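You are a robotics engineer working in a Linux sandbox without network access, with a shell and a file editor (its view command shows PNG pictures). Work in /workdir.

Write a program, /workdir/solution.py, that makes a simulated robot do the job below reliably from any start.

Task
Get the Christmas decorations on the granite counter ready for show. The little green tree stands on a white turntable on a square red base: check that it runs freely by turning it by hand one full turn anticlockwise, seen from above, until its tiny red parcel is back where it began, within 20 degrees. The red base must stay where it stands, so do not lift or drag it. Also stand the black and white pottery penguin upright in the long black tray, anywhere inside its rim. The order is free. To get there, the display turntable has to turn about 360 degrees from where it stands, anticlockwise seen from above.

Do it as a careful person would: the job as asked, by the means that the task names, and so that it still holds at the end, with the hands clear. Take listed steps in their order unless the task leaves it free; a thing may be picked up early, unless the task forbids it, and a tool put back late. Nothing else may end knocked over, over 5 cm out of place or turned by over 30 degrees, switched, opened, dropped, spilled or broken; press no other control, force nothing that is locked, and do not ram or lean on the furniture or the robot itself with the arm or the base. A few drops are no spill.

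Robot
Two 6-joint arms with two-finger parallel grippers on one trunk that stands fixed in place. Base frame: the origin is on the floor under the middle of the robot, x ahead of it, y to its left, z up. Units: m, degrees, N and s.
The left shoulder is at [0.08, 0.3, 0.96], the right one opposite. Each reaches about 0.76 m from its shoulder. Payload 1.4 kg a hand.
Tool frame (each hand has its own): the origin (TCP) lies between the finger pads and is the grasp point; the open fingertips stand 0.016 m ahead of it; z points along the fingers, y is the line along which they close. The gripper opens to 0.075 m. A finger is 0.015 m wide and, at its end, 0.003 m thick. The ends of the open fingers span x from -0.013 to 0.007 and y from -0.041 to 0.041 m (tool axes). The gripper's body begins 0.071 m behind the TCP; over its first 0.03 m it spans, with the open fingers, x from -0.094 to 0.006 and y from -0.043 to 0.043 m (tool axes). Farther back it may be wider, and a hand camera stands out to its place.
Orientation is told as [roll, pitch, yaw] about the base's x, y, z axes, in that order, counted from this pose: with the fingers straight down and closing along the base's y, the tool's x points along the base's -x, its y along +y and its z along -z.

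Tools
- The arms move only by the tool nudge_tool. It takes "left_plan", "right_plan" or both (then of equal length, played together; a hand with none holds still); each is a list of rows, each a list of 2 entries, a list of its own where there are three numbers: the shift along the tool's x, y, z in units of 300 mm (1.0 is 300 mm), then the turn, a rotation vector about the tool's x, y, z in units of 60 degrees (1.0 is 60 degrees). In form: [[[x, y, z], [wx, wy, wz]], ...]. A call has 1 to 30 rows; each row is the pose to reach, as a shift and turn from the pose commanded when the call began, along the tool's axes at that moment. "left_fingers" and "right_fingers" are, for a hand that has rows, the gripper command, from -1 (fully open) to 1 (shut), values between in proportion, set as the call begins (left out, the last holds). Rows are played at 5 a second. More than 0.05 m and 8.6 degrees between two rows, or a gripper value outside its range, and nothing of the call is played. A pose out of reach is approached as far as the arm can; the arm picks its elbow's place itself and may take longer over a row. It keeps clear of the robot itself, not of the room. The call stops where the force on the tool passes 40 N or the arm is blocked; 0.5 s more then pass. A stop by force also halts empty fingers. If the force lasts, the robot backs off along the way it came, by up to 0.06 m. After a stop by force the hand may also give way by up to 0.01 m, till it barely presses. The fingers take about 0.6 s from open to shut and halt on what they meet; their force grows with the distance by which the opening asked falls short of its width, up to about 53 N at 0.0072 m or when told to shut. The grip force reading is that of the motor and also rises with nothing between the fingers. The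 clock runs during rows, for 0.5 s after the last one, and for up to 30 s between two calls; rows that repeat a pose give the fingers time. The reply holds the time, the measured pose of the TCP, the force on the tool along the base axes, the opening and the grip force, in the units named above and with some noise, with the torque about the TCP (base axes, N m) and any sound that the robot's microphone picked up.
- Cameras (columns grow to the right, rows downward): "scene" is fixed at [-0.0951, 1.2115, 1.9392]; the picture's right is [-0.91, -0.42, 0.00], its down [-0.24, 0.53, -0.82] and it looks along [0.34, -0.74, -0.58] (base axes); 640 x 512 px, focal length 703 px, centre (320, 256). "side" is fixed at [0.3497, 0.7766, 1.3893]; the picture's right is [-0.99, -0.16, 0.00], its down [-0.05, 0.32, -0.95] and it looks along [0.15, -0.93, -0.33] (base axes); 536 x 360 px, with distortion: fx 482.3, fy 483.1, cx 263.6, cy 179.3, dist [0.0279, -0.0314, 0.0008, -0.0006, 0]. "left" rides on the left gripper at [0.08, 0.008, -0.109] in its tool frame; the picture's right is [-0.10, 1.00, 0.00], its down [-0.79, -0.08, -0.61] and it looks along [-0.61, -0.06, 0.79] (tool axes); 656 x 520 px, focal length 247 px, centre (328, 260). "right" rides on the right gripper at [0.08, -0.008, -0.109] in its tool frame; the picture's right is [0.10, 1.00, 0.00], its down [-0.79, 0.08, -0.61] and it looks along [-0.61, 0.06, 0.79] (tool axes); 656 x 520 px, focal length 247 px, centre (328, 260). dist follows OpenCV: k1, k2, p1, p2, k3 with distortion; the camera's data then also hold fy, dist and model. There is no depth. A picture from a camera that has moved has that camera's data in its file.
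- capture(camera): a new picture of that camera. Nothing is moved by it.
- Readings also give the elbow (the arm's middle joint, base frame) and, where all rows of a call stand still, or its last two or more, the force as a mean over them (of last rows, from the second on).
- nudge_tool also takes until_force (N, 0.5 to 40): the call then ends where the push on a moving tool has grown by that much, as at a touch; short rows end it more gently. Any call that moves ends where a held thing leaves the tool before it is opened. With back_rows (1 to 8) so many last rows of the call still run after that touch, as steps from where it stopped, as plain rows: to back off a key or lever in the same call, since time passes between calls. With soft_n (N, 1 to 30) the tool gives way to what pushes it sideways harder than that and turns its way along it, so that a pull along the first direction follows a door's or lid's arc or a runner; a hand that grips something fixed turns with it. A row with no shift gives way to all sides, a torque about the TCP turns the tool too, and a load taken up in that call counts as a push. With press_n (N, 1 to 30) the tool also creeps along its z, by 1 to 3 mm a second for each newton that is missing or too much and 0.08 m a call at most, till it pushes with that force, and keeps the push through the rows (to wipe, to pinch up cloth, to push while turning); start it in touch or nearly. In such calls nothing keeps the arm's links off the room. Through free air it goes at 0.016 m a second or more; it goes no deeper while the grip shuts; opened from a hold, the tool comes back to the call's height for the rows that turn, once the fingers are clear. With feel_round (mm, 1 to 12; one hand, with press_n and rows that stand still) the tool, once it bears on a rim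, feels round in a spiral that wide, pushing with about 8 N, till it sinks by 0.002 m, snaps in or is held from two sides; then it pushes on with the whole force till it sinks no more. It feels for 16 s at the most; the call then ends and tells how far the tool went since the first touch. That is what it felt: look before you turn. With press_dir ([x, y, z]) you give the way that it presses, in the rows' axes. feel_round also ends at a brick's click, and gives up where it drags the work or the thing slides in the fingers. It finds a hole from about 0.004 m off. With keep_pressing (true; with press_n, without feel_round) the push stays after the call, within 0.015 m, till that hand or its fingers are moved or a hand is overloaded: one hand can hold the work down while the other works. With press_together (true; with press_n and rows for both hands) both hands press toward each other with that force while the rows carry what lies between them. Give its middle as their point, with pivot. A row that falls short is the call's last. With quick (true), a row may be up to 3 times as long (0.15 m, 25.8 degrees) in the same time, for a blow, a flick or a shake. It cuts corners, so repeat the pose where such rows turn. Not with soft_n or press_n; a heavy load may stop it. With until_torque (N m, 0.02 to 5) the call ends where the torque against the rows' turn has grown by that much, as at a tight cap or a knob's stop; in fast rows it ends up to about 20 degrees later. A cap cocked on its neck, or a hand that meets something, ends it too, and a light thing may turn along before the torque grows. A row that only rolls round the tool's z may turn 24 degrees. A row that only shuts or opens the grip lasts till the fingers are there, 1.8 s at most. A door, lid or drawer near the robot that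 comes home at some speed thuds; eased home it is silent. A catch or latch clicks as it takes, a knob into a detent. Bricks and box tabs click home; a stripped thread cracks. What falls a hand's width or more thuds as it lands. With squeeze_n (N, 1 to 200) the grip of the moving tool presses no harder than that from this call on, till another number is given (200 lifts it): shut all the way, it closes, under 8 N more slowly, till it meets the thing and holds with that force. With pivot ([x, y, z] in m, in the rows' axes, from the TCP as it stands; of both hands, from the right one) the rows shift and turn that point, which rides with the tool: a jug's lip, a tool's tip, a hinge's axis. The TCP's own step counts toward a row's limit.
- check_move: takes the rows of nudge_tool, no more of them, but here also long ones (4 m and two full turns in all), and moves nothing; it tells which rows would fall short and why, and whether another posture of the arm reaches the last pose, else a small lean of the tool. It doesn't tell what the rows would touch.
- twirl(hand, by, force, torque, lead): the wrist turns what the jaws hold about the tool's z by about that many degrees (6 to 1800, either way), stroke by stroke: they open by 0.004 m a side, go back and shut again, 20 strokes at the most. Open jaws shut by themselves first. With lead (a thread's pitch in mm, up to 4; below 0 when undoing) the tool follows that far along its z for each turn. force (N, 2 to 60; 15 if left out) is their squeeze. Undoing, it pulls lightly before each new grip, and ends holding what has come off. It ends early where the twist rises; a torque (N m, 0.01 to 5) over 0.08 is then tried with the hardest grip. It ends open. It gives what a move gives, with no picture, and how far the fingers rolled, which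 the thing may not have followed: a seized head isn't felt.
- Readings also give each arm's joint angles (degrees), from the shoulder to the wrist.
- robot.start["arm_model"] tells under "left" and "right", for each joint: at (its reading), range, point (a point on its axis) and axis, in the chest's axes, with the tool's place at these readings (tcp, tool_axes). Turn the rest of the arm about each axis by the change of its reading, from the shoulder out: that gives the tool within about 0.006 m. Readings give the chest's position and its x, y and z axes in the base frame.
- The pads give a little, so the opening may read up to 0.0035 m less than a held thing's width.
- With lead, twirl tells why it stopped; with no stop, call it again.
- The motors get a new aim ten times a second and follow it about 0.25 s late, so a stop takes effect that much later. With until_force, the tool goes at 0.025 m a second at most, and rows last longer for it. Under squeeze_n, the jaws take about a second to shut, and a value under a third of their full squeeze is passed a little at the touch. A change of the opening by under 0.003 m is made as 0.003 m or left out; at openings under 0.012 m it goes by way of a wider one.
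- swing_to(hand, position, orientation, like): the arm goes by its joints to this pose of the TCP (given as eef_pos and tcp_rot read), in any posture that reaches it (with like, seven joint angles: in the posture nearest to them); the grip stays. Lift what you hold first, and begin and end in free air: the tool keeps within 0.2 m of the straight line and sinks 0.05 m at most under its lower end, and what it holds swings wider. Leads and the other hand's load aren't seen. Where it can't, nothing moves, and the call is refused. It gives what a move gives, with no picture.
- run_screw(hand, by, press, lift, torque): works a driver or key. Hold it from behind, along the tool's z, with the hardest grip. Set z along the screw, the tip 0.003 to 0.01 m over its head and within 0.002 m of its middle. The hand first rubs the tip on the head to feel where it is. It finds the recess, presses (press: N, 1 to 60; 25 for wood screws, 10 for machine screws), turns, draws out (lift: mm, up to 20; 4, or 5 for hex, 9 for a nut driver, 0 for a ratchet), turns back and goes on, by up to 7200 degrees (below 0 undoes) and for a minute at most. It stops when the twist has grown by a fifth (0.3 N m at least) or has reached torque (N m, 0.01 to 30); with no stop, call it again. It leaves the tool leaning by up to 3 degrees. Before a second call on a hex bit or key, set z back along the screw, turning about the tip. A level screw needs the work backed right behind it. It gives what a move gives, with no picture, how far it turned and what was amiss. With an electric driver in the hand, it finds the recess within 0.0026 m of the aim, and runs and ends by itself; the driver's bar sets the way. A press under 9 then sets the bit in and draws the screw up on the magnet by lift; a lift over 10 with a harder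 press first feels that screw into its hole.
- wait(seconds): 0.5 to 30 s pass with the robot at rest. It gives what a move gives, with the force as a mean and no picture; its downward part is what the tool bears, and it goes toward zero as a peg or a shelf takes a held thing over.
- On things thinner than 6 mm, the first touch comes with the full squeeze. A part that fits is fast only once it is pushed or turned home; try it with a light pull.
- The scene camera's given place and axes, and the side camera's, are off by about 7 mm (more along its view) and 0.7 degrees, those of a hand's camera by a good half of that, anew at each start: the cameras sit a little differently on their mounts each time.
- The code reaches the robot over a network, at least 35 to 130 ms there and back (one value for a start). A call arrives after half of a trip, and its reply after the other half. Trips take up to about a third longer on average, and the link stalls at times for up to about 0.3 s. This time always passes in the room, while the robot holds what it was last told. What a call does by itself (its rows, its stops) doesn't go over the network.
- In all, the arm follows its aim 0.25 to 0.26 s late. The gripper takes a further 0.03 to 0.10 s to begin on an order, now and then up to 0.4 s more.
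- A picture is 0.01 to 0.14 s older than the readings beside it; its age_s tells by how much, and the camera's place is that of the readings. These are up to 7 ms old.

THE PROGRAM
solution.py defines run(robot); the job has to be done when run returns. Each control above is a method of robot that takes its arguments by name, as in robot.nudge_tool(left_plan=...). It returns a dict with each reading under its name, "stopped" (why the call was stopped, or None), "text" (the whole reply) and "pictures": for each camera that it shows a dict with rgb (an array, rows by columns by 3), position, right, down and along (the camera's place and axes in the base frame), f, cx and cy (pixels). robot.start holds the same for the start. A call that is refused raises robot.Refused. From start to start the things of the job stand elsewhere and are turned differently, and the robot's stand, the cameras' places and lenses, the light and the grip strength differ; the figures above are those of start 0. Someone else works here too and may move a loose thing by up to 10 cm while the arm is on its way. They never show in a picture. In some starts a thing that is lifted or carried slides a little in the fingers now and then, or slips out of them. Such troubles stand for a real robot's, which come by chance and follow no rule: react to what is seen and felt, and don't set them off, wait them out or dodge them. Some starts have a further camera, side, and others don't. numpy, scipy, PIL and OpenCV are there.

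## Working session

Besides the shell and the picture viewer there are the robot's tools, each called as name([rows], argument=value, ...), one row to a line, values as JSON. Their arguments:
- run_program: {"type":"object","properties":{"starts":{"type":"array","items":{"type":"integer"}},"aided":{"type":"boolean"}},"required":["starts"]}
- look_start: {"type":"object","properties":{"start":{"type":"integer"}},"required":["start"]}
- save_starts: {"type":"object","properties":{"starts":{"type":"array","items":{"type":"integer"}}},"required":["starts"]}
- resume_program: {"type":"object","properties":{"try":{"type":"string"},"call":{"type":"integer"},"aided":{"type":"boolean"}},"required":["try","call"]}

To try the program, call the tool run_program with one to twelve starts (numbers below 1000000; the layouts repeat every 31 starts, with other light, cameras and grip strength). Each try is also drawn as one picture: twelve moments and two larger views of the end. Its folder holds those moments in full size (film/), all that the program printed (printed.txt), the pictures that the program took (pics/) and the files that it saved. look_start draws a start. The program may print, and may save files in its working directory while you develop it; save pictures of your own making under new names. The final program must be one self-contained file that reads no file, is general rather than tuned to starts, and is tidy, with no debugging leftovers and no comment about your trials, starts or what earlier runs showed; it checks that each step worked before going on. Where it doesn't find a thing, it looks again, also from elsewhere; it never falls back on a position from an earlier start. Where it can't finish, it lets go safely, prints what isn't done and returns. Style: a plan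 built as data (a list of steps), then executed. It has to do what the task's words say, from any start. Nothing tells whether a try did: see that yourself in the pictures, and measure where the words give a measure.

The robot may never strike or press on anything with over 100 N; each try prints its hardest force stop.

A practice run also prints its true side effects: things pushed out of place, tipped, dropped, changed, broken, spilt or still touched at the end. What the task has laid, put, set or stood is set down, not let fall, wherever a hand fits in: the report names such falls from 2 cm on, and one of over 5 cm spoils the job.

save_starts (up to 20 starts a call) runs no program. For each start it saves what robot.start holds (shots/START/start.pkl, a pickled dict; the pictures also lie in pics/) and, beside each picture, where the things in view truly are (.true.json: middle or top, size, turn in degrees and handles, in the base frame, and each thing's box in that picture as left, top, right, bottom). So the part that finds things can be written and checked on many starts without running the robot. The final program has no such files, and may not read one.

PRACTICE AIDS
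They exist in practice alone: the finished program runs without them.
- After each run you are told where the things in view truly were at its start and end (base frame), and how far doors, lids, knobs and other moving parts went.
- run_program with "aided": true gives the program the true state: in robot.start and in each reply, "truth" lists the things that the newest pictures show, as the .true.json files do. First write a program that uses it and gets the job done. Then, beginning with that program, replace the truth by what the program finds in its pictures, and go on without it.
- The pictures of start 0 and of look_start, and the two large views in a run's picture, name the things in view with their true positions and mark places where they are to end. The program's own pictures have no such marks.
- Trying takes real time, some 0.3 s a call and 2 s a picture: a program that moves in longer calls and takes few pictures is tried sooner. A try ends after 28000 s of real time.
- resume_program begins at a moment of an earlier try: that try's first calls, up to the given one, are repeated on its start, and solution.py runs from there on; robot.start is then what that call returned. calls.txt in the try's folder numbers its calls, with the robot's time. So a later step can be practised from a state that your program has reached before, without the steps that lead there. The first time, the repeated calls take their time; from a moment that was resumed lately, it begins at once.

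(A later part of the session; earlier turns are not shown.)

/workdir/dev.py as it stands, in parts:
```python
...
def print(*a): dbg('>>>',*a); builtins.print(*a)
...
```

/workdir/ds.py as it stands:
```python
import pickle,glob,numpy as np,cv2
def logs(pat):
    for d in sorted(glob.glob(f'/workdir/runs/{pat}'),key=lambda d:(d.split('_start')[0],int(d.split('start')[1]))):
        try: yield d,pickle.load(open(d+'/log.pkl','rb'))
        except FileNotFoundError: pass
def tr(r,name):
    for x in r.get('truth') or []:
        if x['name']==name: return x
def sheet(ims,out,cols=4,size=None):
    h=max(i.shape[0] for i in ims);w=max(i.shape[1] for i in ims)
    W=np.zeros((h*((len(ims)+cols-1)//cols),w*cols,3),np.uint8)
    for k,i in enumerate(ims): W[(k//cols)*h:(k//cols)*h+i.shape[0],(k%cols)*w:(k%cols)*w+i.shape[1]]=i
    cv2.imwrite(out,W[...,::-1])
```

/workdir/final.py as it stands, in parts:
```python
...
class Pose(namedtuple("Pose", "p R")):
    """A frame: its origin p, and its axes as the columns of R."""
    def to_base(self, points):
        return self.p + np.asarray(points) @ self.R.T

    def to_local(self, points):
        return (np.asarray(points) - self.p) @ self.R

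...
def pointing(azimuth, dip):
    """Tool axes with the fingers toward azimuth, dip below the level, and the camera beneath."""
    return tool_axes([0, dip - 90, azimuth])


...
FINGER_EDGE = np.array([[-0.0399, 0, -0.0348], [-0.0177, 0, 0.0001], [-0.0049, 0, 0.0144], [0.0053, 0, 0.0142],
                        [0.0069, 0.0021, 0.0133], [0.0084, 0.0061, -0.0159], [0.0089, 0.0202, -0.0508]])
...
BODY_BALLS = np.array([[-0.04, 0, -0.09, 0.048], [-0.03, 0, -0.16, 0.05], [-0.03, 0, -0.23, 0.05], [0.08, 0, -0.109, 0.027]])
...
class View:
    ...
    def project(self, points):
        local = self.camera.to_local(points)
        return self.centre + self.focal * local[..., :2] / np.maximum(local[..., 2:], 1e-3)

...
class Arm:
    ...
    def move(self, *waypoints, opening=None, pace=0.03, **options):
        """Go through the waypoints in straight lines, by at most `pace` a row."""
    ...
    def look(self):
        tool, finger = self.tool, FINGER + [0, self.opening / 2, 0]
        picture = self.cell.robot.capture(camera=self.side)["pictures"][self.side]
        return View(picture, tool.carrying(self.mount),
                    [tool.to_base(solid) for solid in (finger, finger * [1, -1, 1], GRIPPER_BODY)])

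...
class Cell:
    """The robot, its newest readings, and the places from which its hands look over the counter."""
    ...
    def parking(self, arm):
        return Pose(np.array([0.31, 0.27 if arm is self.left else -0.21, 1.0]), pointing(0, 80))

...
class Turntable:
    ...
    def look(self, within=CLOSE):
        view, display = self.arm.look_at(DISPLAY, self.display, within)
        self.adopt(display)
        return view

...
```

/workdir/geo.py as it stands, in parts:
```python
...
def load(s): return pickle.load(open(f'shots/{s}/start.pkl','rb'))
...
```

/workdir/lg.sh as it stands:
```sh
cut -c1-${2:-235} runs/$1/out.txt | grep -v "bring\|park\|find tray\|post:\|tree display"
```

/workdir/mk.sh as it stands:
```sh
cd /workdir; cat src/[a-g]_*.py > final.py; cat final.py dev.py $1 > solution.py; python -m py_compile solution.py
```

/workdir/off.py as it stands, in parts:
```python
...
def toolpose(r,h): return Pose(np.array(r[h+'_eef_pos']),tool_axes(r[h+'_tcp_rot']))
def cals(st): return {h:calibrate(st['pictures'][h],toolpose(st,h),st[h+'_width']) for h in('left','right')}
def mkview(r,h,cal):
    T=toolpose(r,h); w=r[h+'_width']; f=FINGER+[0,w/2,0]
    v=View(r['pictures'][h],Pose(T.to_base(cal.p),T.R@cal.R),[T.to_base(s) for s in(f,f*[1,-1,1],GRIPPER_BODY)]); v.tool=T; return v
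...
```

run_program(starts=[5,10,21,26,30,7], aided=true)

```text
start 5: the program ran to its end; ended at 75 s after 30 calls; force stops 0; side effects: none; picture: runs/013_start5/film.png
truly, at the start (base frame, m): display turntable middle [0.55, 0.257, 1.014], turned to 0.0 degrees (shut 0.0, open 360.0); pottery penguin middle [0.683, -0.006, 0.994], turned -171.0 degrees; black tray top [0.55, -0.057, 0.938], turned -90.0 degrees; left stocking holder middle [0.245, -0.49, 0.893], turned -90.0 degrees; turning display switch middle [0.545, 0.321, 0.958], slid to 0.0 (shut 0.0, open 0.01); turning tree display middle [0.55, 0.258, 0.959], turned -90.0 degrees; stocking loop middle [0.21, -0.491, 0.844], turned -91.0 degrees; long black tray middle [0.55, -0.057, 0.945], turned -90.0 degrees; tall cookie tin middle [0.6, 0.503, 1.048], turned -90.0 degrees; left christmas stocking middle [0.212, -0.488, 0.558], its own corners [[0.249, -0.392, 0.457], [0.196, -0.53, 0.342], [0.167, -0.602, 0.735], [0.212, -0.488, 0.821]], 20% lying open; near cupboard left door middle [0.493, 0.448, 0.509], turned to 0.0 degrees (shut 0.0, open 88.0)
truly, at the end (base frame, m): display turntable middle [0.55, 0.257, 1.014], turned to 0.0 degrees (shut 0.0, open 360.0); pottery penguin middle [0.551, 0.052, 0.998], turned -166.0 degrees; black tray top [0.54, -0.056, 0.938], turned -87.0 degrees; turning tree display middle [0.55, 0.258, 0.959], turned -90.0 degrees; turning display switch middle [0.545, 0.321, 0.958], slid to 0.0 (shut 0.0, open 0.01); long black tray middle [0.54, -0.056, 0.945], turned -87.0 degrees; left stocking holder middle [0.245, -0.49, 0.893], turned -90.0 degrees; stocking loop middle [0.21, -0.491, 0.844], turned -91.0 degrees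; tall cookie tin middle [0.6, 0.503, 1.048], turned -90.0 degrees; cookie tin lid middle [0.6, 0.503, 1.155], turned -90.0 degrees
truly, parts that move: display turntable turns from 0 (shut) to 360 (open) degrees: 0 at the start, 0 to 0 on the way, 0 at the end; turning display switch slides from 0 (shut) to 10 (open) mm: 0 at the start, 0 to 0 on the way, 0 at the end; near cupboard left door turns from 0 (shut) to 88 (open) degrees: 0 at the start, 0 to 0 on the way, 0 at the end
The penguin stands in the tray, 14 mm from its middle line.

start 10: the program ran to its end; ended at 70 s after 29 calls; force stops 0; side effects: none; picture: runs/013_start10/film.png
truly, at the start (base frame, m): display turntable middle [0.55, 0.268, 1.014], turned to 0.0 degrees (shut 0.0, open 360.0); pottery penguin middle [0.686, -0.007, 0.994], turned 142.0 degrees; black tray top [0.545, -0.06, 0.938], turned -94.0 degrees; left stocking holder middle [0.245, -0.49, 0.893], turned -90.0 degrees; turning display switch middle [0.545, 0.332, 0.958], slid to 0.0 (shut 0.0, open 0.01); turning tree display middle [0.55, 0.269, 0.959], turned -90.0 degrees; long black tray middle [0.545, -0.06, 0.945], turned -94.0 degrees; tall cookie tin middle [0.6, 0.514, 1.048], turned -90.0 degrees; left christmas stocking middle [0.212, -0.488, 0.558], its own corners [[0.249, -0.392, 0.457], [0.196, -0.53, 0.342], [0.167, -0.602, 0.735], [0.212, -0.488, 0.821]], 20% lying open; near cupboard left door middle [0.493, 0.448, 0.509], turned to 0.0 degrees (shut 0.0, open 88.0)
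truly, at the end (base frame, m): display turntable middle [0.55, 0.268, 1.014], turned to 0.0 degrees (shut 0.0, open 360.0); pottery penguin middle [0.561, 0.031, 0.998], turned 142.0 degrees; black tray top [0.545, -0.06, 0.938], turned -94.0 degrees; turning tree display middle [0.55, 0.269, 0.959], turned -90.0 degrees; turning display switch middle [0.545, 0.332, 0.958], slid to 0.0 (shut 0.0, open 0.01); long black tray middle [0.545, -0.06, 0.945], turned -94.0 degrees; left stocking holder middle [0.245, -0.49, 0.893], turned -90.0 degrees; tall cookie tin middle [0.6, 0.514, 1.048], turned -90.0 degrees; cookie tin lid middle [0.6, 0.514, 1.155], turned -90.0 degrees
truly, parts that move: display turntable turns from 0 (shut) to 360 (open) degrees: 0 at the start, 0 to 0 on the way, 0 at the end; turning display switch slides from 0 (shut) to 10 (open) mm: 0 at the start, 0 to 0 on the way, 0 at the end; near cupboard left door turns from 0 (shut) to 88 (open) degrees: 0 at the start, 0 to 0 on the way, 0 at the end
The penguin stands in the tray, 6 mm from its middle line.

start 21: the program ran to its end; ended at 65 s after 27 calls; force stops 0; side effects: none; picture: runs/013_start21/film.png
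truly, at the start (base frame, m): display turntable middle [0.6, 0.153, 1.014], turned to 0.0 degrees (shut 0.0, open 360.0); pottery penguin middle [0.729, -0.127, 0.994], turned 21.0 degrees; black tray top [0.6, -0.161, 0.938], turned -90.0 degrees; turning display switch middle [0.595, 0.217, 0.958], slid to 0.0 (shut 0.0, open 0.01); long black tray middle [0.6, -0.161, 0.945], turned -90.0 degrees; turning tree display middle [0.6, 0.154, 0.959], turned -90.0 degrees; tall cookie tin middle [0.65, 0.399, 1.048], turned -90.0 degrees; cookie tin lid middle [0.65, 0.399, 1.155], turned -90.0 degrees; near cupboard left door middle [0.543, 0.298, 0.509], turned to 0.0 degrees (shut 0.0, open 88.0); near cupboard right door middle [0.543, -0.22, 0.509], turned to 0.0 degrees (shut 0.0, open 88.0)
truly, at the end (base frame, m): display turntable middle [0.6, 0.153, 1.014], turned to 0.0 degrees (shut 0.0, open 360.0); pottery penguin middle [0.609, -0.155, 0.998], turned 22.0 degrees; black tray top [0.6, -0.161, 0.938], turned -90.0 degrees; turning display switch middle [0.595, 0.217, 0.958], slid to 0.0 (shut 0.0, open 0.01); turning tree display middle [0.6, 0.154, 0.959], turned -90.0 degrees; long black tray middle [0.6, -0.161, 0.945], turned -90.0 degrees; tall cookie tin middle [0.65, 0.399, 1.048], turned -90.0 degrees; cookie tin lid middle [0.65, 0.399, 1.155], turned -90.0 degrees; near cupboard left door middle [0.543, 0.298, 0.509], turned to 0.0 degrees (shut 0.0, open 88.0)
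truly, parts that move: display turntable turns from 0 (shut) to 360 (open) degrees: 0 at the start, 0 to 0 on the way, 0 at the end; turning display switch slides from 0 (shut) to 10 (open) mm: 0 at the start, 0 to 0 on the way, 0 at the end; near cupboard left door turns from 0 (shut) to 88 (open) degrees: 0 at the start, 0 to 0 on the way, 0 at the end; near cupboard right door turns from 0 (shut) to 88 (open) degrees: 0 at the start, 0 to 0 on the way, 0 at the end
The penguin stands in the tray, 5 mm from its middle line.

start 26: the program ran to its end; ended at 137 s after 39 calls; force stops 0; side effects: none; picture: runs/013_start26/film.png
truly, at the start (base frame, m): display turntable middle [0.6, 0.331, 1.014], turned to 0.0 degrees (shut 0.0, open 360.0); pottery penguin middle [0.738, -0.011, 0.994], turned -157.0 degrees; black tray top [0.59, 0.008, 0.938], turned -89.0 degrees; turning tree display middle [0.6, 0.332, 0.959], turned -90.0 degrees; turning display switch middle [0.595, 0.395, 0.958], slid to 0.0 (shut 0.0, open 0.01); left stocking holder middle [0.295, -0.49, 0.893], turned -90.0 degrees; stocking loop middle [0.26, -0.491, 0.844], turned -91.0 degrees; long black tray middle [0.59, 0.008, 0.945], turned -89.0 degrees; tall cookie tin middle [0.65, 0.577, 1.048], turned -90.0 degrees; left christmas stocking middle [0.262, -0.488, 0.558], its own corners [[0.299, -0.392, 0.457], [0.246, -0.53, 0.342], [0.217, -0.602, 0.735], [0.262, -0.488, 0.821]], 20% lying open; near cupboard left door middle [0.543, 0.448, 0.509], turned to 0.0 degrees (shut 0.0, open 88.0); near cupboard right door middle [0.543, -0.07, 0.509], turned to 0.0 degrees (shut 0.0, open 88.0)
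truly, at the end (base frame, m): display turntable middle [0.6, 0.331, 1.014], turned to 0.0 degrees (shut 0.0, open 360.0); pottery penguin middle [0.737, -0.011, 0.994], turned -158.0 degrees; black tray top [0.589, 0.008, 0.938], turned -89.0 degrees; left stocking holder middle [0.295, -0.49, 0.893], turned -90.0 degrees; turning tree display middle [0.6, 0.332, 0.959], turned -90.0 degrees; turning display switch middle [0.595, 0.395, 0.958], slid to 0.0 (shut 0.0, open 0.01); stocking loop middle [0.26, -0.491, 0.844], turned -91.0 degrees; long black tray middle [0.589, 0.008, 0.945], turned -89.0 degrees
truly, parts that move: display turntable turns from 0 (shut) to 360 (open) degrees: 0 at the start, 0 to 0 on the way, 0 at the end; turning display switch slides from 0 (shut) to 10 (open) mm: 0 at the start, 0 to 0 on the way, 0 at the end; near cupboard left door turns from 0 (shut) to 88 (open) degrees: 0 at the start, 0 to 0 on the way, 0 at the end; near cupboard right door turns from 0 (shut) to 88 (open) degrees: 0 at the start, 0 to 0 on the way, 0 at the end
Reach head: something holds the hand back.
Reach head: something holds the hand back.
Reach head: the penguin is no longer where it stood.
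Not done: stand the penguin in the tray.

start 30: the program ran to its end; ended at 155 s after 58 calls; force stops 0; side effects: none; picture: runs/013_start30/film.png
truly, at the start (base frame, m): display turntable middle [0.55, 0.232, 1.014], turned to 0.0 degrees (shut 0.0, open 360.0); pottery penguin middle [0.67, -0.129, 0.994], turned 80.0 degrees; black tray top [0.55, -0.082, 0.938], turned -90.0 degrees; left stocking holder middle [0.245, -0.49, 0.893], turned -90.0 degrees; turning display switch middle [0.545, 0.296, 0.958], slid to 0.0 (shut 0.0, open 0.01); turning tree display middle [0.55, 0.233, 0.959], turned -90.0 degrees; stocking loop middle [0.21, -0.491, 0.844], turned -91.0 degrees; long black tray middle [0.55, -0.082, 0.945], turned -90.0 degrees; tall cookie tin middle [0.6, 0.478, 1.048], turned -90.0 degrees; left christmas stocking middle [0.212, -0.488, 0.558], its own corners [[0.249, -0.392, 0.457], [0.196, -0.53, 0.342], [0.167, -0.602, 0.735], [0.212, -0.488, 0.821]], 20% lying open; cookie tin lid middle [0.6, 0.478, 1.155], turned -90.0 degrees; near cupboard left door middle [0.493, 0.448, 0.509], turned to 0.0 degrees (shut 0.0, open 88.0)
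truly, at the end (base frame, m): display turntable middle [0.55, 0.232, 1.014], turned to 0.0 degrees (shut 0.0, open 360.0); pottery penguin middle [0.552, -0.188, 0.998], turned 116.0 degrees; black tray top [0.55, -0.082, 0.938], turned -90.0 degrees; turning display switch middle [0.545, 0.296, 0.958], slid to 0.0 (shut 0.0, open 0.01); turning tree display middle [0.55, 0.233, 0.959], turned -90.0 degrees; long black tray middle [0.55, -0.082, 0.945], turned -90.0 degrees; left stocking holder middle [0.245, -0.49, 0.893], turned -90.0 degrees; stocking loop middle [0.21, -0.491, 0.844], turned -91.0 degrees; tall cookie tin middle [0.6, 0.478, 1.048], turned -90.0 degrees; cookie tin lid middle [0.6, 0.478, 1.155], turned -90.0 degrees; near cupboard left door middle [0.493, 0.448, 0.509], turned to 0.0 degrees (shut 0.0, open 88.0)
truly, parts that move: display turntable turns from 0 (shut) to 360 (open) degrees: 0 at the start, 0 to 0 on the way, 0 at the end; turning display switch slides from 0 (shut) to 10 (open) mm: 0 at the start, 0 to 0 on the way, 0 at the end; near cupboard left door turns from 0 (shut) to 88 (open) degrees: 0 at the start, 0 to 0 on the way, 0 at the end
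Carry: the right arm fell short (stopped in row 4 (right hand): the held thing left the tool; the commanded pose is now the measured one).
Approach: the penguin is no longer where it stood.
The penguin stands in the tray, 6 mm from its middle line.

start 7: the program ran to its end; ended at 67 s after 27 calls; force stops 0; side effects: none; picture: runs/013_start7/film.png
truly, at the start (base frame, m): display turntable middle [0.6, 0.079, 1.014], turned to 0.0 degrees (shut 0.0, open 360.0); pottery penguin middle [0.727, -0.164, 0.994], turned -98.0 degrees; black tray top [0.6, -0.235, 0.938], turned -90.0 degrees; long black tray middle [0.6, -0.235, 0.945], turned -90.0 degrees; tall cookie tin middle [0.65, 0.325, 1.048], turned -90.0 degrees; turning tree display middle [0.6, 0.08, 0.959], turned -90.0 degrees; left stocking holder middle [0.295, -0.64, 0.893], turned -90.0 degrees; stocking loop middle [0.26, -0.641, 0.844], turned -91.0 degrees; cookie tin lid middle [0.65, 0.325, 1.155], turned -90.0 degrees; large pine cone middle [0.445, -0.685, 1.011], turned -90.0 degrees; near cupboard left door middle [0.543, 0.298, 0.509], turned to 0.0 degrees (shut 0.0, open 88.0); near cupboard right door middle [0.543, -0.22, 0.509], turned to 0.0 degrees (shut 0.0, open 88.0)
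truly, at the end (base frame, m): display turntable middle [0.6, 0.079, 1.014], turned to 0.0 degrees (shut 0.0, open 360.0); pottery penguin middle [0.602, -0.178, 0.998], turned -101.0 degrees; black tray top [0.6, -0.235, 0.938], turned -90.0 degrees; tall cookie tin middle [0.65, 0.325, 1.048], turned -90.0 degrees; long black tray middle [0.6, -0.235, 0.945], turned -90.0 degrees; turning tree display middle [0.6, 0.08, 0.959], turned -90.0 degrees; cookie tin lid middle [0.65, 0.325, 1.155], turned -90.0 degrees; near cupboard left door middle [0.543, 0.298, 0.509], turned to 0.0 degrees (shut 0.0, open 88.0); left stocking holder middle [0.295, -0.64, 0.893], turned -90.0 degrees
truly, parts that move: display turntable turns from 0 (shut) to 360 (open) degrees: 0 at the start, 0 to 0 on the way, 0 at the end; near cupboard left door turns from 0 (shut) to 88 (open) degrees: 0 at the start, 0 to 0 on the way, 0 at the end; near cupboard right door turns from 0 (shut) to 88 (open) degrees: 0 at the start, 0 to 0 on the way, 0 at the end
The penguin stands in the tray, 4 mm from its middle line.
```

```bash
cd /workdir && for s in 5 26 30; do echo == $s; sh lg.sh 013_start$s 215; done
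```

```text
== 5
    find penguin: [ 0.6888 -0.001   0.9295] tilt 1 q 0.97 l 0.93 yaw -145 head in tool [-166.4  103.7  318.1] | true [0.683, -0.006, 0.994] -171.0 0
    GRASP left az -42 dip 19 short 0 gaps [ 12.  20.  13.   8. 104.  21.] sides (0.0375, 0.0375) penguin [ 0.6847 -0.0043  0.9317] yaw 210 place [0.5513 0.0519 0.9356] post [ 0.006 -0.061  0.001]
    find penguin: [ 0.6945 -0.0029  0.9148] tilt 3 q 0.92 l 0.69 yaw -165 head in tool [-117.8   46.9  312. ] | true [0.683, -0.006, 0.994] -171.0 0
    GRASP left az -36 dip 19 short 0 gaps [ 15.  30.   9.   8. 100.  27.] sides (0.0375, 0.0375) penguin [ 0.6838 -0.0008  0.9197] yaw 195 place [0.5487 0.0564 0.9289] post [ 0.005 -0.065  0.   ]
#8 t=32.9 approach l at [0.5975 0.0676 1.0658] dip 23 az -37 lag [-2.9 -0.1  0.4] [-0.1  0.4  0.3] F [-1.8, 0.0, 0.4] w 0.075 g 0.0 el 77.6 
    find penguin: [ 0.6855 -0.011   0.9266] tilt 4 q 0.92 l 0.51 yaw -171 head in tool [-10.7  -4.9 126.9] | true [0.683, -0.006, 0.994] -171.0 0
#10 t=39.6 approach l at [0.6472 0.0242 1.0527] dip 21 az -37 lag [-1.7  2.   5.1] [-0.  -0.6 -0.2] F [-7.6, 3.0, -2.5] w 0.075 g 0.0 el 59.0 
    follow penguin: [ 0.6824 -0.0128  0.9286] tilt 4 q 0.90 l 0.52 yaw -171 head in tool [ 3.1 -3.3 58.9] | true [0.683, -0.006, 0.994] -171.0 0
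#12 t=43.1 reach_head l at [ 0.6871 -0.0088  1.0267] dip 17 az -37 lag [-0.3  2.5  6.4] [-0.2 -0.8 -0.3] F [-7.8, 2.5, -1.7] w 0.075 g 0.1 el 42.3 
    follow penguin: [ 0.6826 -0.0117  0.9303] tilt 3 q 0.79 l 0.78 yaw -171 head in tool [-4.4 -0.4 -0.1] | true [0.683, -0.006, 0.994] -171.0 0
#14 t=46.3 grip l at [ 0.6878 -0.009   1.0268] dip 17 az -36 lag [0.4 2.3 6.5] [-0.2 -0.8  0.4] F [-6.9, 3.1, 0.1] w 0.0405 g 27.1 el 41.9 
    follow penguin: [ 0.6832 -0.0107  0.9309] tilt 3 q 0.77 l 0.36 yaw -167 head in tool [-4.1  0.2 -2.7] | true [0.682, -0.004, 0.995] -166.0 1
    follow penguin: [ 0.6832 -0.0119  0.969 ] tilt 3 q 0.77 l 0.33 yaw -168 head in tool [-4.   0.1 -2.7] | true [0.681, -0.007, 1.032] -167.0 1
    follow penguin: [0.5465 0.0492 0.9643] tilt 3 q 0.71 l 0.31 yaw -168 head in tool [-3.8 -0.3 -2.3] | true [0.546, 0.054, 1.029] -167.0 1
#20 t=55.3 set_down l at [0.5536 0.0493 1.0318] dip 18 az -37 lag [ -5.8   3.1 -15.2] [1.4 3.4 0. ] F [0.1, -0.4, 0.7] w 0.0405 g 26.5 el 101.4 
#21 t=56.3 set_down/lower l at [0.5546 0.049  1.03  ] dip 17 az -36 lag [ -4.8   2.8 -12. ] [1.2 2.9 0. ] F [-0.2, 0.0, 0.7] w 0.0405 g 26.8 el 102.1 
#22 t=57.3 set_down/lower l at [0.5549 0.0484 1.0302] dip 17 az -36 lag [-4.5  2.2 -6.8] [0.9 2.1 0.1] F [0.8, 1.3, 1.7] w 0.0405 g 26.4 el 102.7 
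#23 t=58.3 set_down/lower l at [0.5562 0.0488 1.0302] dip 16 az -36 lag [-3.2  2.6 -1.8] [0.6 1.5 0.1] F [-0.9, 0.3, 1.9] w 0.0405 g 26.5 el 103.2 
#24 t=59.3 set_down/lower l at [0.5561 0.049  1.0301] dip 16 az -36 lag [-0.1  0.2 -0.1] [ 0.1  0.1 -0. ] F [0.8, 0.7, -0.4] w 0.0405 g 26.5 el 103.2 
    follow penguin: [0.5517 0.0476 0.9339] tilt 2 q 0.69 l 0.27 yaw -168 head in tool [-4.  -0.2 -2.5] | true [0.55, 0.053, 0.999] -167.0 2
#26 t=61.3 let_go l at [0.5561 0.0492 1.0301] dip 16 az -36 lag [-0.1  0.4 -0.1] [0.1 0.1 0.1] F [0.1, 0.7, 1.1] w 0.075 g 0.0 el 103.2 
#27 t=63.6 let_go l at [0.4905 0.0969 1.0733] dip 16 az -37 lag [ 2.1 -2.2  2. ] [-0.5 -0.4  0. ] F [2.9, -2.3, 1.7] w 0.075 g 0.1 el 115.0 
    find penguin: [0.558  0.0485 0.9261] tilt 5 q 0.83 l 0.52 yaw -165 head in tool [ -55.6 -173.7  230.8] | true [0.551, 0.052, 0.998] -166.0 0
>>> The penguin stands in the tray, 14 mm from its middle line.
== 26
    find penguin: [ 0.8099 -0.003   0.951 ] tilt 2 q 0.85 l 0.65 yaw -157 head in tool [-265.    77.   379.5] | true [0.738, -0.011, 0.994] -157.0 0
    GRASP right az 12 dip 3 short 0.011 gaps [ -9. 234.   1.   8. 255.  -3.] sides (0.024, 0.0375) penguin [ 0.7665 -0.0197  0.9607] yaw 208 place [ 0.6072 -0.0536  0.9622] post [-0.005 -0.056  0.001]
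    find penguin: [ 0.7609 -0.0156  0.9617] tilt 0 q 0.93 l 0.82 yaw -152 head in tool [-138.3  -29.1  308.5] | true [0.738, -0.011, 0.994] -157.0 0
    GRASP right az 18 dip 3 short 0.0144 gaps [-10. 242.  -1.   8. 260.  -5.] sides (0.024, 0.0375) penguin [ 0.7582 -0.0181  0.9621] yaw 206 place [ 0.5946 -0.0709  0.9725] post [-0.005 -0.055  0.003]
#6 t=26.1 approach r at [ 0.6384 -0.0444  1.1154] dip 23 az 17 lag [-3.1 -1.4  2.1] [ 0.1  0.3 -0.4] F [-7.8, -2.6, -2.8] w 0.0618 g 0.0 el 39.7 
    find penguin: [ 0.7456 -0.0134  0.9564] tilt 2 q 0.77 l 0.66 yaw -155 head in tool [ 11.    0.3 121.9] | true [0.738, -0.011, 0.994] -157.0 0
#8 t=32.7 approach r at [ 0.6881 -0.0208  1.1084] dip 5 az 18 lag [-2.8 -0.5 16.8] [ 0.8 -1.1 -0.2] F [0.5, 0.0, 2.5] w 0.0618 g 0.1 el 55.7 
    follow penguin: NONE | true [0.738, -0.011, 0.994] -157.0 0
    find penguin: [ 0.7349 -0.0083  0.9544] tilt 2 q 0.86 l 0.42 yaw -148 head in tool [49.5 -1.3 49.5] | true [0.738, -0.011, 0.994] -157.0 0
#10 t=40.9 reach_head r at [ 0.701  -0.0161  1.0907] dip 11 az 15 lag [-26.  -10.1  41.8] [-1.2  2.4 -2.9] F [-22.8, -5.4, 9.4] w 0.0618 g 0.1 el 34.7 
>>> Reach head: something holds the hand back.
#11 t=43.7 withdraw/let_go r at [ 0.642  -0.0332  1.1523] dip 12 az 15 lag [ 3.4 -0.1 -6.1] [-0.3  0.2 -0. ] F [0.7, 0.4, -1.1] w 0.0618 g 0.1 el 50.5 
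    find penguin: [ 0.7646 -0.0201  0.9598] tilt 2 q 0.98 l 0.75 yaw -150 head in tool [-229.8   72.3  348.4] | true [0.738, -0.011, 0.994] -157.0 0
    GRASP right az 6 dip 3 short 0.0144 gaps [ -4. 230.   2.   8. 253.  -0.] sides (0.024, 0.0375) penguin [ 0.7652 -0.0208  0.9605] yaw 210 place [ 0.6079 -0.0373  0.9613] post [-0.004 -0.056  0.002]
    find penguin: [ 0.7615 -0.0157  0.9617] tilt 1 q 0.96 l 0.89 yaw -155 head in tool [-138.4  -34.1  311.6] | true [0.738, -0.011, 0.994] -157.0 0
    GRASP right az 12 dip 8 short 0.002 gaps [  5. 247.  -1.   8. 263.   8.] sides (0.024, 0.0375) penguin [ 0.7258 -0.0258  0.9734] yaw 206 place [ 0.5804 -0.0565  0.9805] post [ 0.012 -0.048  0.001]
#18 t=71.5 approach r at [ 0.6132 -0.0398  1.1197] dip 22 az 11 lag [-3.5  1.7  1.4] [0.4 0.4 0.1] F [-6.6, -3.5, -4.3] w 0.0616 g 0.1 el 51.8 
    find penguin: [ 0.7449 -0.0147  0.9573] tilt 1 q 0.85 l 0.65 yaw -156 head in tool [  7.6  -0.4 145.2] | true [0.738, -0.011, 0.994] -157.0 0
#20 t=77.3 approach r at [ 0.6967 -0.0161  1.102 ] dip 8 az 12 lag [-2.3  0.9  4. ] [ 0.4 -0.1 -0. ] F [-13.2, -7.0, -4.0] w 0.0616 g 0.1 el 41.6 
    follow penguin: NONE | true [0.738, -0.011, 0.994] -157.0 0
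    find penguin: [ 0.7374 -0.0075  0.9543] tilt 2 q 0.92 l 0.45 yaw -156 head in tool [41.2 -1.1 44. ] | true [0.738, -0.011, 0.994] -157.0 0
#22 t=84.1 reach_head r at [ 0.7035 -0.0139  1.0931] dip 9 az 8 lag [-25.6  -9.1  44.4] [-1.8  1.6 -4.2] F [-24.9, -5.8, 9.2] w 0.0616 g 0.7 el 29.3 
>>> Reach head: something holds the hand back.
#23 t=87.1 withdraw/let_go r at [ 0.643  -0.0262  1.1566] dip 10 az 7 lag [ 3.9  0.5 -3.4] [-0.3  0.1  0.1] F [6.3, 3.0, 2.8] w 0.0616 g 0.0 el 47.2 
    find penguin: [ 0.7975 -0.0069  0.9533] tilt 2 q 0.95 l 0.76 yaw -149 head in tool [-254.7   76.4  370.9] | true [0.738, -0.011, 0.994] -157.0 0
    GRASP left az -24 dip 3 short 0.022 gaps [ -3. 143.   9.   8. 181.  15.] sides (0.0375, 0.029) penguin [ 0.7662 -0.0206  0.9604] yaw 210 place [0.6114 0.0484 0.9586] post [-0.004 -0.056  0.001]
    find penguin: [ 0.7421 -0.0021  0.8866] tilt 4 q 0.92 l 0.79 yaw -156 head in tool [-87.6   3.9 348.2] | true [0.738, -0.011, 0.994] -157.0 0
    GRASP left az -12 dip 13 short 0 gaps [ 14. 236.   0.   8. 244.  10.] sides (0.024, 0.0375) penguin [0.7211 0.0021 0.9003] yaw 200 place [0.5803 0.0318 0.9065] post [-0.008 -0.052 -0.002]
#32 t=117.3 approach l at [0.6102 0.0278 1.0702] dip 19 az -11 lag [-2.  -1.5  8.1] [-0.7 -0.4 -0.6] F [1.0, -2.2, 3.1] w 0.0616 g 0.0 el 70.6 
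    find penguin: [ 0.747 -0.002  0.916] tilt 4 q 0.85 l 0.60 yaw -157 head in tool [  1.8  -7.2 155. ] | true [0.738, -0.011, 0.994] -157.0 0
#34 t=122.2 approach l at [0.702  0.0074 1.0531] dip 14 az -12 lag [-1.9 -1.5 10.9] [-0.8 -0.8  0.1] F [4.6, -2.8, 3.4] w 0.0616 g 0.0 el 36.6 
    follow penguin: [ 0.748  -0.0031  0.9225] tilt 4 q 0.90 l 0.71 yaw -157 head in tool [16.9 -6.5 57.1] | true [0.738, -0.011, 0.994] -157.0 0
#36 t=125.9 reach_head l at [ 0.7453 -0.0016  1.0171] dip 6 az -12 lag [-1.8 -1.9  0.1] [0.  0.2 0.2] F [7.4, -4.0, 1.1] w 0.0616 g 0.1 el 23.9 
    follow penguin: NONE | true [0.738, -0.011, 0.994] -157.0 0
    find penguin: [ 0.7444 -0.0017  0.8994] tilt 6 q 0.78 l 0.65 yaw -158 head in tool [16.3 -8.3  8.7] | true [0.738, -0.011, 0.994] -157.0 0
>>> Reach head: the penguin is no longer where it stood.
#38 t=131.9 withdraw/let_go l at [0.6867 0.0073 1.073 ] dip 7 az -12 lag [  0.3  -0.  -19.8] [ 1.   1.6 -0.4] F [-8.3, 5.4, -4.2] w 0.0616 g 0.1 el 56.1 
>>> Not done: stand the penguin in the tray.
== 30
    find penguin: [ 0.6876 -0.1329  0.9156] tilt 1 q 0.83 l 0.88 yaw -100 head in tool [-136.   -25.7  309.7] | true [0.67, -0.129, 0.994] 80.0 0
    GRASP right az 24 dip 22 short 0 gaps [ 34. 254.  14.   8. 269.  27.] sides (0.0375, 0.0375) penguin [ 0.6811 -0.1343  0.9189] yaw 259 place [ 0.559  -0.177   0.9238] post [ 0.018  0.063 -0.001]
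    find penguin: [ 0.6862 -0.1327  0.917 ] tilt 1 q 0.82 l 0.80 yaw -101 head in tool [-120.7  -35.1  285.2] | true [0.67, -0.129, 0.994] 80.0 0
    GRASP right az 18 dip 22 short 0 gaps [ 33. 253.  14.   8. 268.  30.] sides (0.0375, 0.0375) penguin [ 0.6719 -0.1335  0.9217] yaw 259 place [ 0.5496 -0.1735  0.9313] post [ 0.021  0.062 -0.   ]
#6 t=27.6 approach r at [ 0.5695 -0.1708  1.0734] dip 25 az 19 lag [-2.2  0.6  4. ] [ 0.  -0.2 -0.2] F [-2.2, -0.1, 0.9] w 0.075 g 0.1 el 92.6 
    find penguin: [ 0.6726 -0.1264  0.9263] tilt 3 q 0.86 l 0.72 yaw 79 head in tool [ -6.2   5.3 123.6] | true [0.67, -0.129, 0.994] 80.0 0
#8 t=34.6 approach r at [ 0.6253 -0.147   1.0521] dip 24 az 19 lag [-3.9 -2.6 -1.4] [-0.2  0.5  0.3] F [-3.8, -1.9, -0.6] w 0.075 g 0.0 el 80.2 
    follow penguin: [ 0.669  -0.1242  0.9289] tilt 3 q 0.81 l 0.51 yaw 79 head in tool [-1.   3.9 57.4] | true [0.67, -0.129, 0.994] 80.0 0
#10 t=38.0 reach_head r at [ 0.6728 -0.1289  1.0275] dip 24 az 19 lag [-0.3 -2.9  5.7] [ 0.1 -0.6  0.1] F [-5.8, -2.8, -1.7] w 0.075 g 0.0 el 65.8 
    follow penguin: [ 0.6661 -0.1253  0.9294] tilt 3 q 0.62 l 0.41 yaw 74 head in tool [-1.5  2.3 -2.7] | true [0.67, -0.129, 0.994] 80.0 0
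#12 t=41.3 grip r at [ 0.6725 -0.1275  1.0277] dip 24 az 19 lag [-0.6 -1.5  5.9] [ 0.1 -0.6  0.2] F [-3.6, -1.7, 0.4] w 0.0409 g 29.0 el 65.8 
    follow penguin: [ 0.6662 -0.1256  0.9294] tilt 3 q 0.61 l 0.31 yaw 60 head in tool [-1.2 -0.1 -3.3] | true [0.671, -0.13, 0.995] 80.0 0
    follow penguin: [ 0.6691 -0.1254  0.9652] tilt 2 q 0.76 l 0.33 yaw 61 head in tool [-2.1 -0.  -2.5] | true [0.67, -0.13, 1.029] 80.0 0
>>> Carry: the right arm fell short (stopped in row 4 (right hand): the held thing left the tool; the commanded pose is now the measured one).
#17 t=47.9 withdraw/let_go r at [ 0.6398 -0.1391  1.0881] dip 20 az 19 lag [ 0.1 -0.1  0.2] [0. 0. 0.] F [-2.2, 0.4, -1.4] w 0.0749 g 0.1 el 73.8 
#18 t=50.4 withdraw/let_go r at [ 0.5646 -0.1649  1.1321] dip 19 az 19 lag [4.  1.3 0.9] [ 0.4 -0.6 -0.3] F [3.7, 1.2, 1.6] w 0.0749 g 0.0 el 87.3 
    find penguin: [ 0.7024 -0.1426  0.9133] tilt 1 q 0.79 l 0.77 yaw -99 head in tool [-144.1  -37.3  319.5] | true [0.678, -0.138, 0.994] 101.0 0
    GRASP right az 12 dip 22 short 0 gaps [ 30. 266.  24.   8. 282.  45.] sides (0.0375, 0.0375) penguin [ 0.6553 -0.1511  0.9334] yaw 255 place [ 0.5355 -0.1765  0.9361] post [ 0.028  0.081 -0.   ]
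    find penguin: [ 0.6938 -0.143   0.9155] tilt 1 q 0.80 l 0.76 yaw -70 head in tool [-121.1  -46.8  318.5] | true [0.678, -0.138, 0.994] 101.0 0
    GRASP right az 18 dip 22 short 0 gaps [ 34. 264.  10.   8. 278.  34.] sides (0.0375, 0.0375) penguin [ 0.6793 -0.1441  0.9204] yaw -70 place [ 0.5495 -0.1865  0.9296] post [0.013 0.072 0.   ]
#25 t=80.1 approach r at [ 0.576  -0.1819  1.0726] dip 25 az 19 lag [-2.7 -0.1  4.7] [-0.  -0.2 -0.2] F [-2.4, -0.1, 0.9] w 0.075 g 0.0 el 91.8 
    find penguin: [ 0.6797 -0.1358  0.9264] tilt 3 q 0.84 l 0.63 yaw 100 head in tool [ -7.3   7.2 125. ] | true [0.678, -0.138, 0.994] 101.0 0
#27 t=85.7 approach r at [ 0.6333 -0.1559  1.0533] dip 24 az 19 lag [-3.5 -2.6 -0. ] [-0.2  0.6  0.5] F [-5.2, -1.5, -1.2] w 0.075 g 0.0 el 78.0 
    follow penguin: NONE | true [0.675, -0.207, 0.994] 116.0 0
    find penguin: NONE | true [0.675, -0.207, 0.994] 116.0 0
>>> Approach: the penguin is no longer where it stood.
#29 t=89.8 withdraw/let_go r at [ 0.5585 -0.1821  1.0971] dip 24 az 19 lag [4.6 0.9 0.8] [ 0.2 -0.3 -0.2] F [4.3, 1.2, 1.4] w 0.075 g 0.0 el 91.5 
    find penguin: [ 0.6744 -0.2112  0.9169] tilt 7 q 0.86 l 0.68 yaw -175 head in tool [-122.7 -106.7  295.2] | true [0.675, -0.207, 0.994] 116.0 0
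    GRASP right az 6 dip 22 short 0 gaps [ 30. 314.  72.   8. 325.  80.] sides (0.0375, 0.0375) penguin [ 0.6803 -0.2116  0.9191] yaw 181 place [ 0.5602 -0.1978  0.9223] post [0.006 0.138 0.006]
    find penguin: [ 0.6934 -0.2181  0.913 ] tilt 2 q 0.77 l 0.69 yaw -71 head in tool [-116.3 -100.2  291.5] | true [0.675, -0.207, 0.994] 116.0 0
    GRASP right az 6 dip 22 short 0 gaps [ 33. 308.  78.   8. 322.  89.] sides (0.0375, 0.0375) penguin [ 0.6767 -0.2177  0.9202] yaw -70 place [ 0.549  -0.1963  0.9313] post [0.017 0.143 0.002]
#36 t=115.9 approach r at [ 0.569  -0.2312  1.075 ] dip 25 az 6 lag [-2.2  0.5  6.1] [ 0.3 -0.5 -0.4] F [0.4, 0.2, 2.2] w 0.075 g 0.1 el 95.6 
    find penguin: [ 0.6781 -0.2064  0.9265] tilt 2 q 0.85 l 0.30 yaw 115 head in tool [ -4.4   8.7 123. ] | true [0.675, -0.207, 0.994] 116.0 0
#38 t=120.9 approach r at [ 0.6278 -0.2172  1.0536] dip 25 az 6 lag [-3.5 -2.8 -0.7] [-0.3  0.6  0.2] F [-4.6, -1.0, -1.2] w 0.075 g 0.0 el 83.2 
    follow penguin: [ 0.6765 -0.2029  0.9288] tilt 3 q 0.75 l 0.27 yaw 115 head in tool [ 0.1  5.1 57.6] | true [0.675, -0.207, 0.994] 116.0 0
#40 t=124.1 reach_head r at [ 0.6777 -0.2073  1.0274] dip 24 az 6 lag [-2.1 -0.6  3.8] [-0.2 -0.3 -0.4] F [-6.9, -1.0, -1.5] w 0.075 g 0.0 el 70.5 
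    follow penguin: [ 0.6745 -0.2052  0.9295] tilt 2 q 0.65 l 0.43 yaw 116 head in tool [-2.  -1.  -2.5] | true [0.675, -0.207, 0.994] 116.0 0
#42 t=127.2 grip r at [ 0.6779 -0.2074  1.0274] dip 24 az 7 lag [-1.9 -0.7  3.8] [ 0.  -0.3 -0. ] F [-3.2, -0.3, 0.0] w 0.0409 g 29.0 el 70.4 
    follow penguin: [ 0.6765 -0.2052  0.9305] tilt 2 q 0.60 l 0.22 yaw 115 head in tool [-2.8 -0.4 -3.2] | true [0.675, -0.206, 0.995] 116.0 1
    follow penguin: [ 0.6717 -0.2075  0.9638] tilt 1 q 0.66 l 0.17 yaw 119 head in tool [-2.2 -0.4 -3.2] | true [0.671, -0.208, 1.027] 116.0 1
    follow penguin: [ 0.5482 -0.1863  0.9659] tilt 1 q 0.70 l 0.20 yaw 117 head in tool [-2.3  0.8 -2.7] | true [0.548, -0.189, 1.031] 116.0 1
#48 t=136.4 set_down r at [ 0.5518 -0.1886  1.0353] dip 25 az 6 lag [ -7.8  -2.3 -14.4] [-0.8  3.3  0.6] F [0.3, -0.6, -0.9] w 0.0409 g 28.9 el 106.0 
#49 t=137.4 set_down/lower r at [ 0.552  -0.1883  1.0313] dip 25 az 6 lag [ -7.6  -2.  -13.4] [-0.8  3.2  0.6] F [-0.7, -0.8, -0.2] w 0.0409 g 29.4 el 106.8 
#50 t=138.5 set_down/lower r at [ 0.5539 -0.1879  1.0309] dip 24 az 6 lag [-5.7 -1.6 -8.8] [-0.5  2.3  0.5] F [-1.8, -1.8, -0.9] w 0.0409 g 28.7 el 107.6 
#51 t=139.5 set_down/lower r at [ 0.5547 -0.1879  1.0308] dip 23 az 6 lag [-4.9 -1.6 -3.9] [-0.4  1.7  0.5] F [-0.1, -0.2, 2.0] w 0.0409 g 28.8 el 108.1 
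#52 t=140.6 set_down/lower r at [ 0.5548 -0.1889  1.0305] dip 23 az 6 lag [ 0.1 -1.  -0.3] [-0.  0. -0.] F [2.4, 0.1, 1.2] w 0.0409 g 29.0 el 108.1 
    follow penguin: [ 0.5516 -0.1856  0.933 ] tilt 3 q 0.56 l 0.17 yaw 115 head in tool [-2.1 -0.7 -3.3] | true [0.552, -0.188, 0.999] 116.0 1
#54 t=142.7 let_go r at [ 0.5547 -0.1887  1.0305] dip 23 az 6 lag [ 0.  -0.8 -0.3] [-0.  -0.  -0.1] F [-1.1, 0.3, -0.5] w 0.0749 g 0.0 el 108.1 
#55 t=144.9 let_go r at [ 0.4754 -0.1993  1.0757] dip 23 az 6 lag [ 3.7 -0.7  2.9] [-0.1 -0.5  0.2] F [2.6, 0.1, 1.8] w 0.0749 g 0.1 el 116.1 
    find penguin: [ 0.5483 -0.1878  0.9253] tilt 6 q 0.68 l 0.58 yaw -171 head in tool [-29.8 -57.9 208.8] | true [0.552, -0.188, 0.998] 116.0 0
>>> The penguin stands in the tray, 6 mm from its middle line.
```

```bash
cd /workdir && sed -i 's/grep -v "bring\\|/grep -v "bring \\|/' lg.sh && cat lg.sh && ls runs/013_start26 runs/013_start26/film runs/013_start26/pics | head -60; python - <<'EOF'
import pickle
L=pickle.load(open('/workdir/runs/013_start5/log.pkl','rb'))
for step,h,r,n in L:
    print(n,step,[ (t['centre'],t['yaw']) for t in r.get('truth') or [] if t['name']=='long black tray'])
EOF
```

```text
cut -c1-${2:-235} runs/$1/out.txt | grep -v "bring \|park\|find tray\|post:\|tree display"
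runs/013_start26:
calls.txt
film
film.png
log.pkl
out.txt
pics
printed.txt
solution.py
start.pkl

runs/013_start26/film:
00_0s.png
01_15s.png
02_33s.png
03_41s.png
04_48s.png
05_71s.png
06_77s.png
07_91s.png
08_103s.png
09_117s.png
10_136s.png
11_137s.png

runs/013_start26/pics:
000_left.json
000_left.png
000_right.json
000_right.png
000_scene.json
000_scene.png
000_side.json
000_side.png
003_right.json
003_right.png
006_right.json
006_right.png
009_right.json
009_right.png
012_right.json
012_right.png
020_right.json
020_right.png
023_right.json
023_right.png
026_right.json
026_right.png
029_right.json
029_right.png
037_right.json
037_right.png
042_left.json
042_left.png
045_left.json
045_left.png
047_left.json
047_left.png
050_left.json
050_left.png
3 survey/seek [([0.55, -0.057, 0.945], -90.0)]
7 survey/seek [([0.55, -0.057, 0.945], -90.0)]
9 approach [([0.55, -0.057, 0.945], -90.0)]
11 approach [([0.55, -0.057, 0.945], -90.0)]
13 reach_head [([0.55, -0.057, 0.945], -90.0)]
15 grip/look_at_load [([0.55, -0.057, 0.945], -90.0)]
17 lift/bring_foot/look_at_load [([0.55, -0.057, 0.945], -90.0)]
19 carry/bring_foot/look_at_load [([0.54, -0.056, 0.945], -87.0)]
25 set_down/look_at_load [([0.54, -0.056, 0.945], -87.0)]
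29 check_tray/seek [([0.54, -0.056, 0.945], -87.0)]
```

View /workdir/runs/013_start26/film.png

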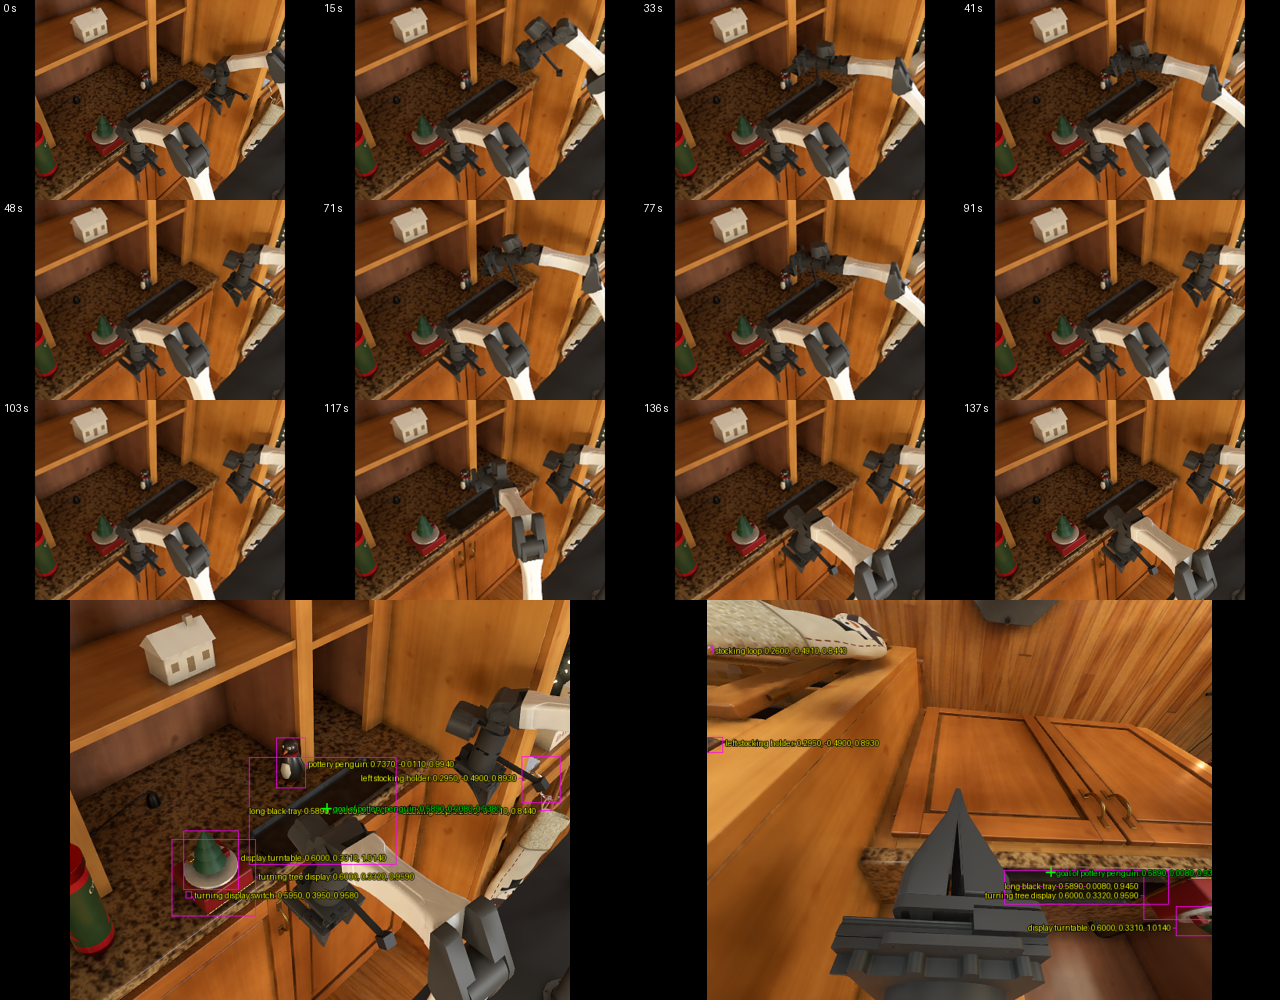

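```bash
cd /workdir && cat > x5.py <<'EOF'

def _run(robot):
    c=Cell(robot); L,R=c.left,c.right
    R.move(c.parking(R),opening=0.06); L.move(c.parking(L),opening=0.075)
    R.move(Pose(np.array([0.46,-0.08,1.2]),pointing(0,10)))
    for p,az,dip in (((0.36,0.04,1.17),-75,40),((0.36,0.0,1.15),-85,35),((0.42,0.02,1.15),-80,30)):
        try:
            L.move(Pose(np.array(p),pointing(az,dip))); L.look()
        except Trouble as e: print(e)
EOF
sh mk.sh x5.py
```

```text
(no output)
```

run_program(starts=[0], aided=true)

```text
start 0: the program ran to its end; ended at 14 s after 9 calls; force stops 0; side effects: none; picture: runs/014_start0/film.png
truly, at the start (base frame, m): display turntable middle [0.55, 0.167, 1.014], turned to 0.0 degrees (shut 0.0, open 360.0); pottery penguin middle [0.682, -0.059, 0.994], turned 82.0 degrees; black tray top [0.546, -0.133, 0.938], turned 88.0 degrees; turning display switch middle [0.545, 0.231, 0.958], slid to 0.0 (shut 0.0, open 0.01); turning tree display middle [0.55, 0.168, 0.959], turned -90.0 degrees; left stocking holder middle [0.245, -0.59, 0.893], turned -90.0 degrees; long black tray middle [0.546, -0.133, 0.945], turned 88.0 degrees; stocking loop middle [0.21, -0.591, 0.844], turned -91.0 degrees; tall cookie tin middle [0.6, 0.413, 1.048], turned -90.0 degrees; cookie tin lid middle [0.6, 0.413, 1.155], turned -90.0 degrees; near cupboard left door middle [0.493, 0.348, 0.509], turned to 0.0 degrees (shut 0.0, open 88.0); left christmas stocking middle [0.212, -0.588, 0.558], its own corners [[0.249, -0.492, 0.457], [0.196, -0.63, 0.342], [0.167, -0.702, 0.735], [0.212, -0.588, 0.821]], 20% lying open; near cupboard right door middle [0.493, -0.17, 0.509], turned to 0.0 degrees (shut 0.0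, open 88.0)
truly, at the end (base frame, m): display turntable middle [0.55, 0.167, 1.014], turned to 0.0 degrees (shut 0.0, open 360.0); pottery penguin middle [0.682, -0.059, 0.994], turned 82.0 degrees; black tray top [0.546, -0.133, 0.938], turned 88.0 degrees; turning tree display middle [0.55, 0.168, 0.959], turned -90.0 degrees; long black tray middle [0.546, -0.133, 0.945], turned 88.0 degrees; turning display switch middle [0.545, 0.231, 0.958], slid to 0.0 (shut 0.0, open 0.01); ceramic cottage middle [0.75, 0.097, 1.354], turned -90.0 degrees; cookie tin lid middle [0.6, 0.413, 1.155], turned -90.0 degrees; tall cookie tin middle [0.6, 0.413, 1.048], turned -90.0 degrees
truly, parts that move: display turntable turns from 0 (shut) to 360 (open) degrees: 0 at the start, 0 to 0 on the way, 0 at the end; turning display switch slides from 0 (shut) to 10 (open) mm: 0 at the start, 0 to 0 on the way, 0 at the end; near cupboard left door turns from 0 (shut) to 88 (open) degrees: 0 at the start, 0 to 0 on the way, 0 at the end; near cupboard right door turns from 0 (shut) to 88 (open) degrees: 0 at the start, 0 to 0 on the way, 0 at the end
```

```bash
cd /workdir && cat > v16.py <<'EOF'
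from off import *
d='runs/014_start0'; st=pickle.load(open(d+'/start.pkl','rb')); C=cals(st)
L=pickle.load(open(d+'/log.pkl','rb')); ims=[]
for step,h,r,n in L:
    v=mkview(r,h,C[h]); T=toolpose(r,'right')
    im=cv2.resize((255*(v.rgb/255)**.6).astype(np.uint8),None,fx=1,fy=1)
    for b in BODY_BALLS:
        c=T.to_base(b[:3]+[0,-.008*(b[0]>0),0]); u=v.project(c); rad=b[3]*v.focal/v.camera.to_local(c)[2]
        cv2.circle(im,tuple(np.round(u).astype(int)),int(rad),(0,255,255),1); cv2.circle(im,tuple(np.round(u).astype(int)),1,(255,0,0),-1)
    for p in FINGER_EDGE+[0,.03,0]: cv2.circle(im,tuple(np.round(v.project(T.to_base(p))).astype(int)),1,(255,255,0),-1)
    ims.append(np.ascontiguousarray(im[::-1,::-1]))
sheet(ims,'pics/a.png',3)
EOF
python v16.py
```

```text
(no output)
```

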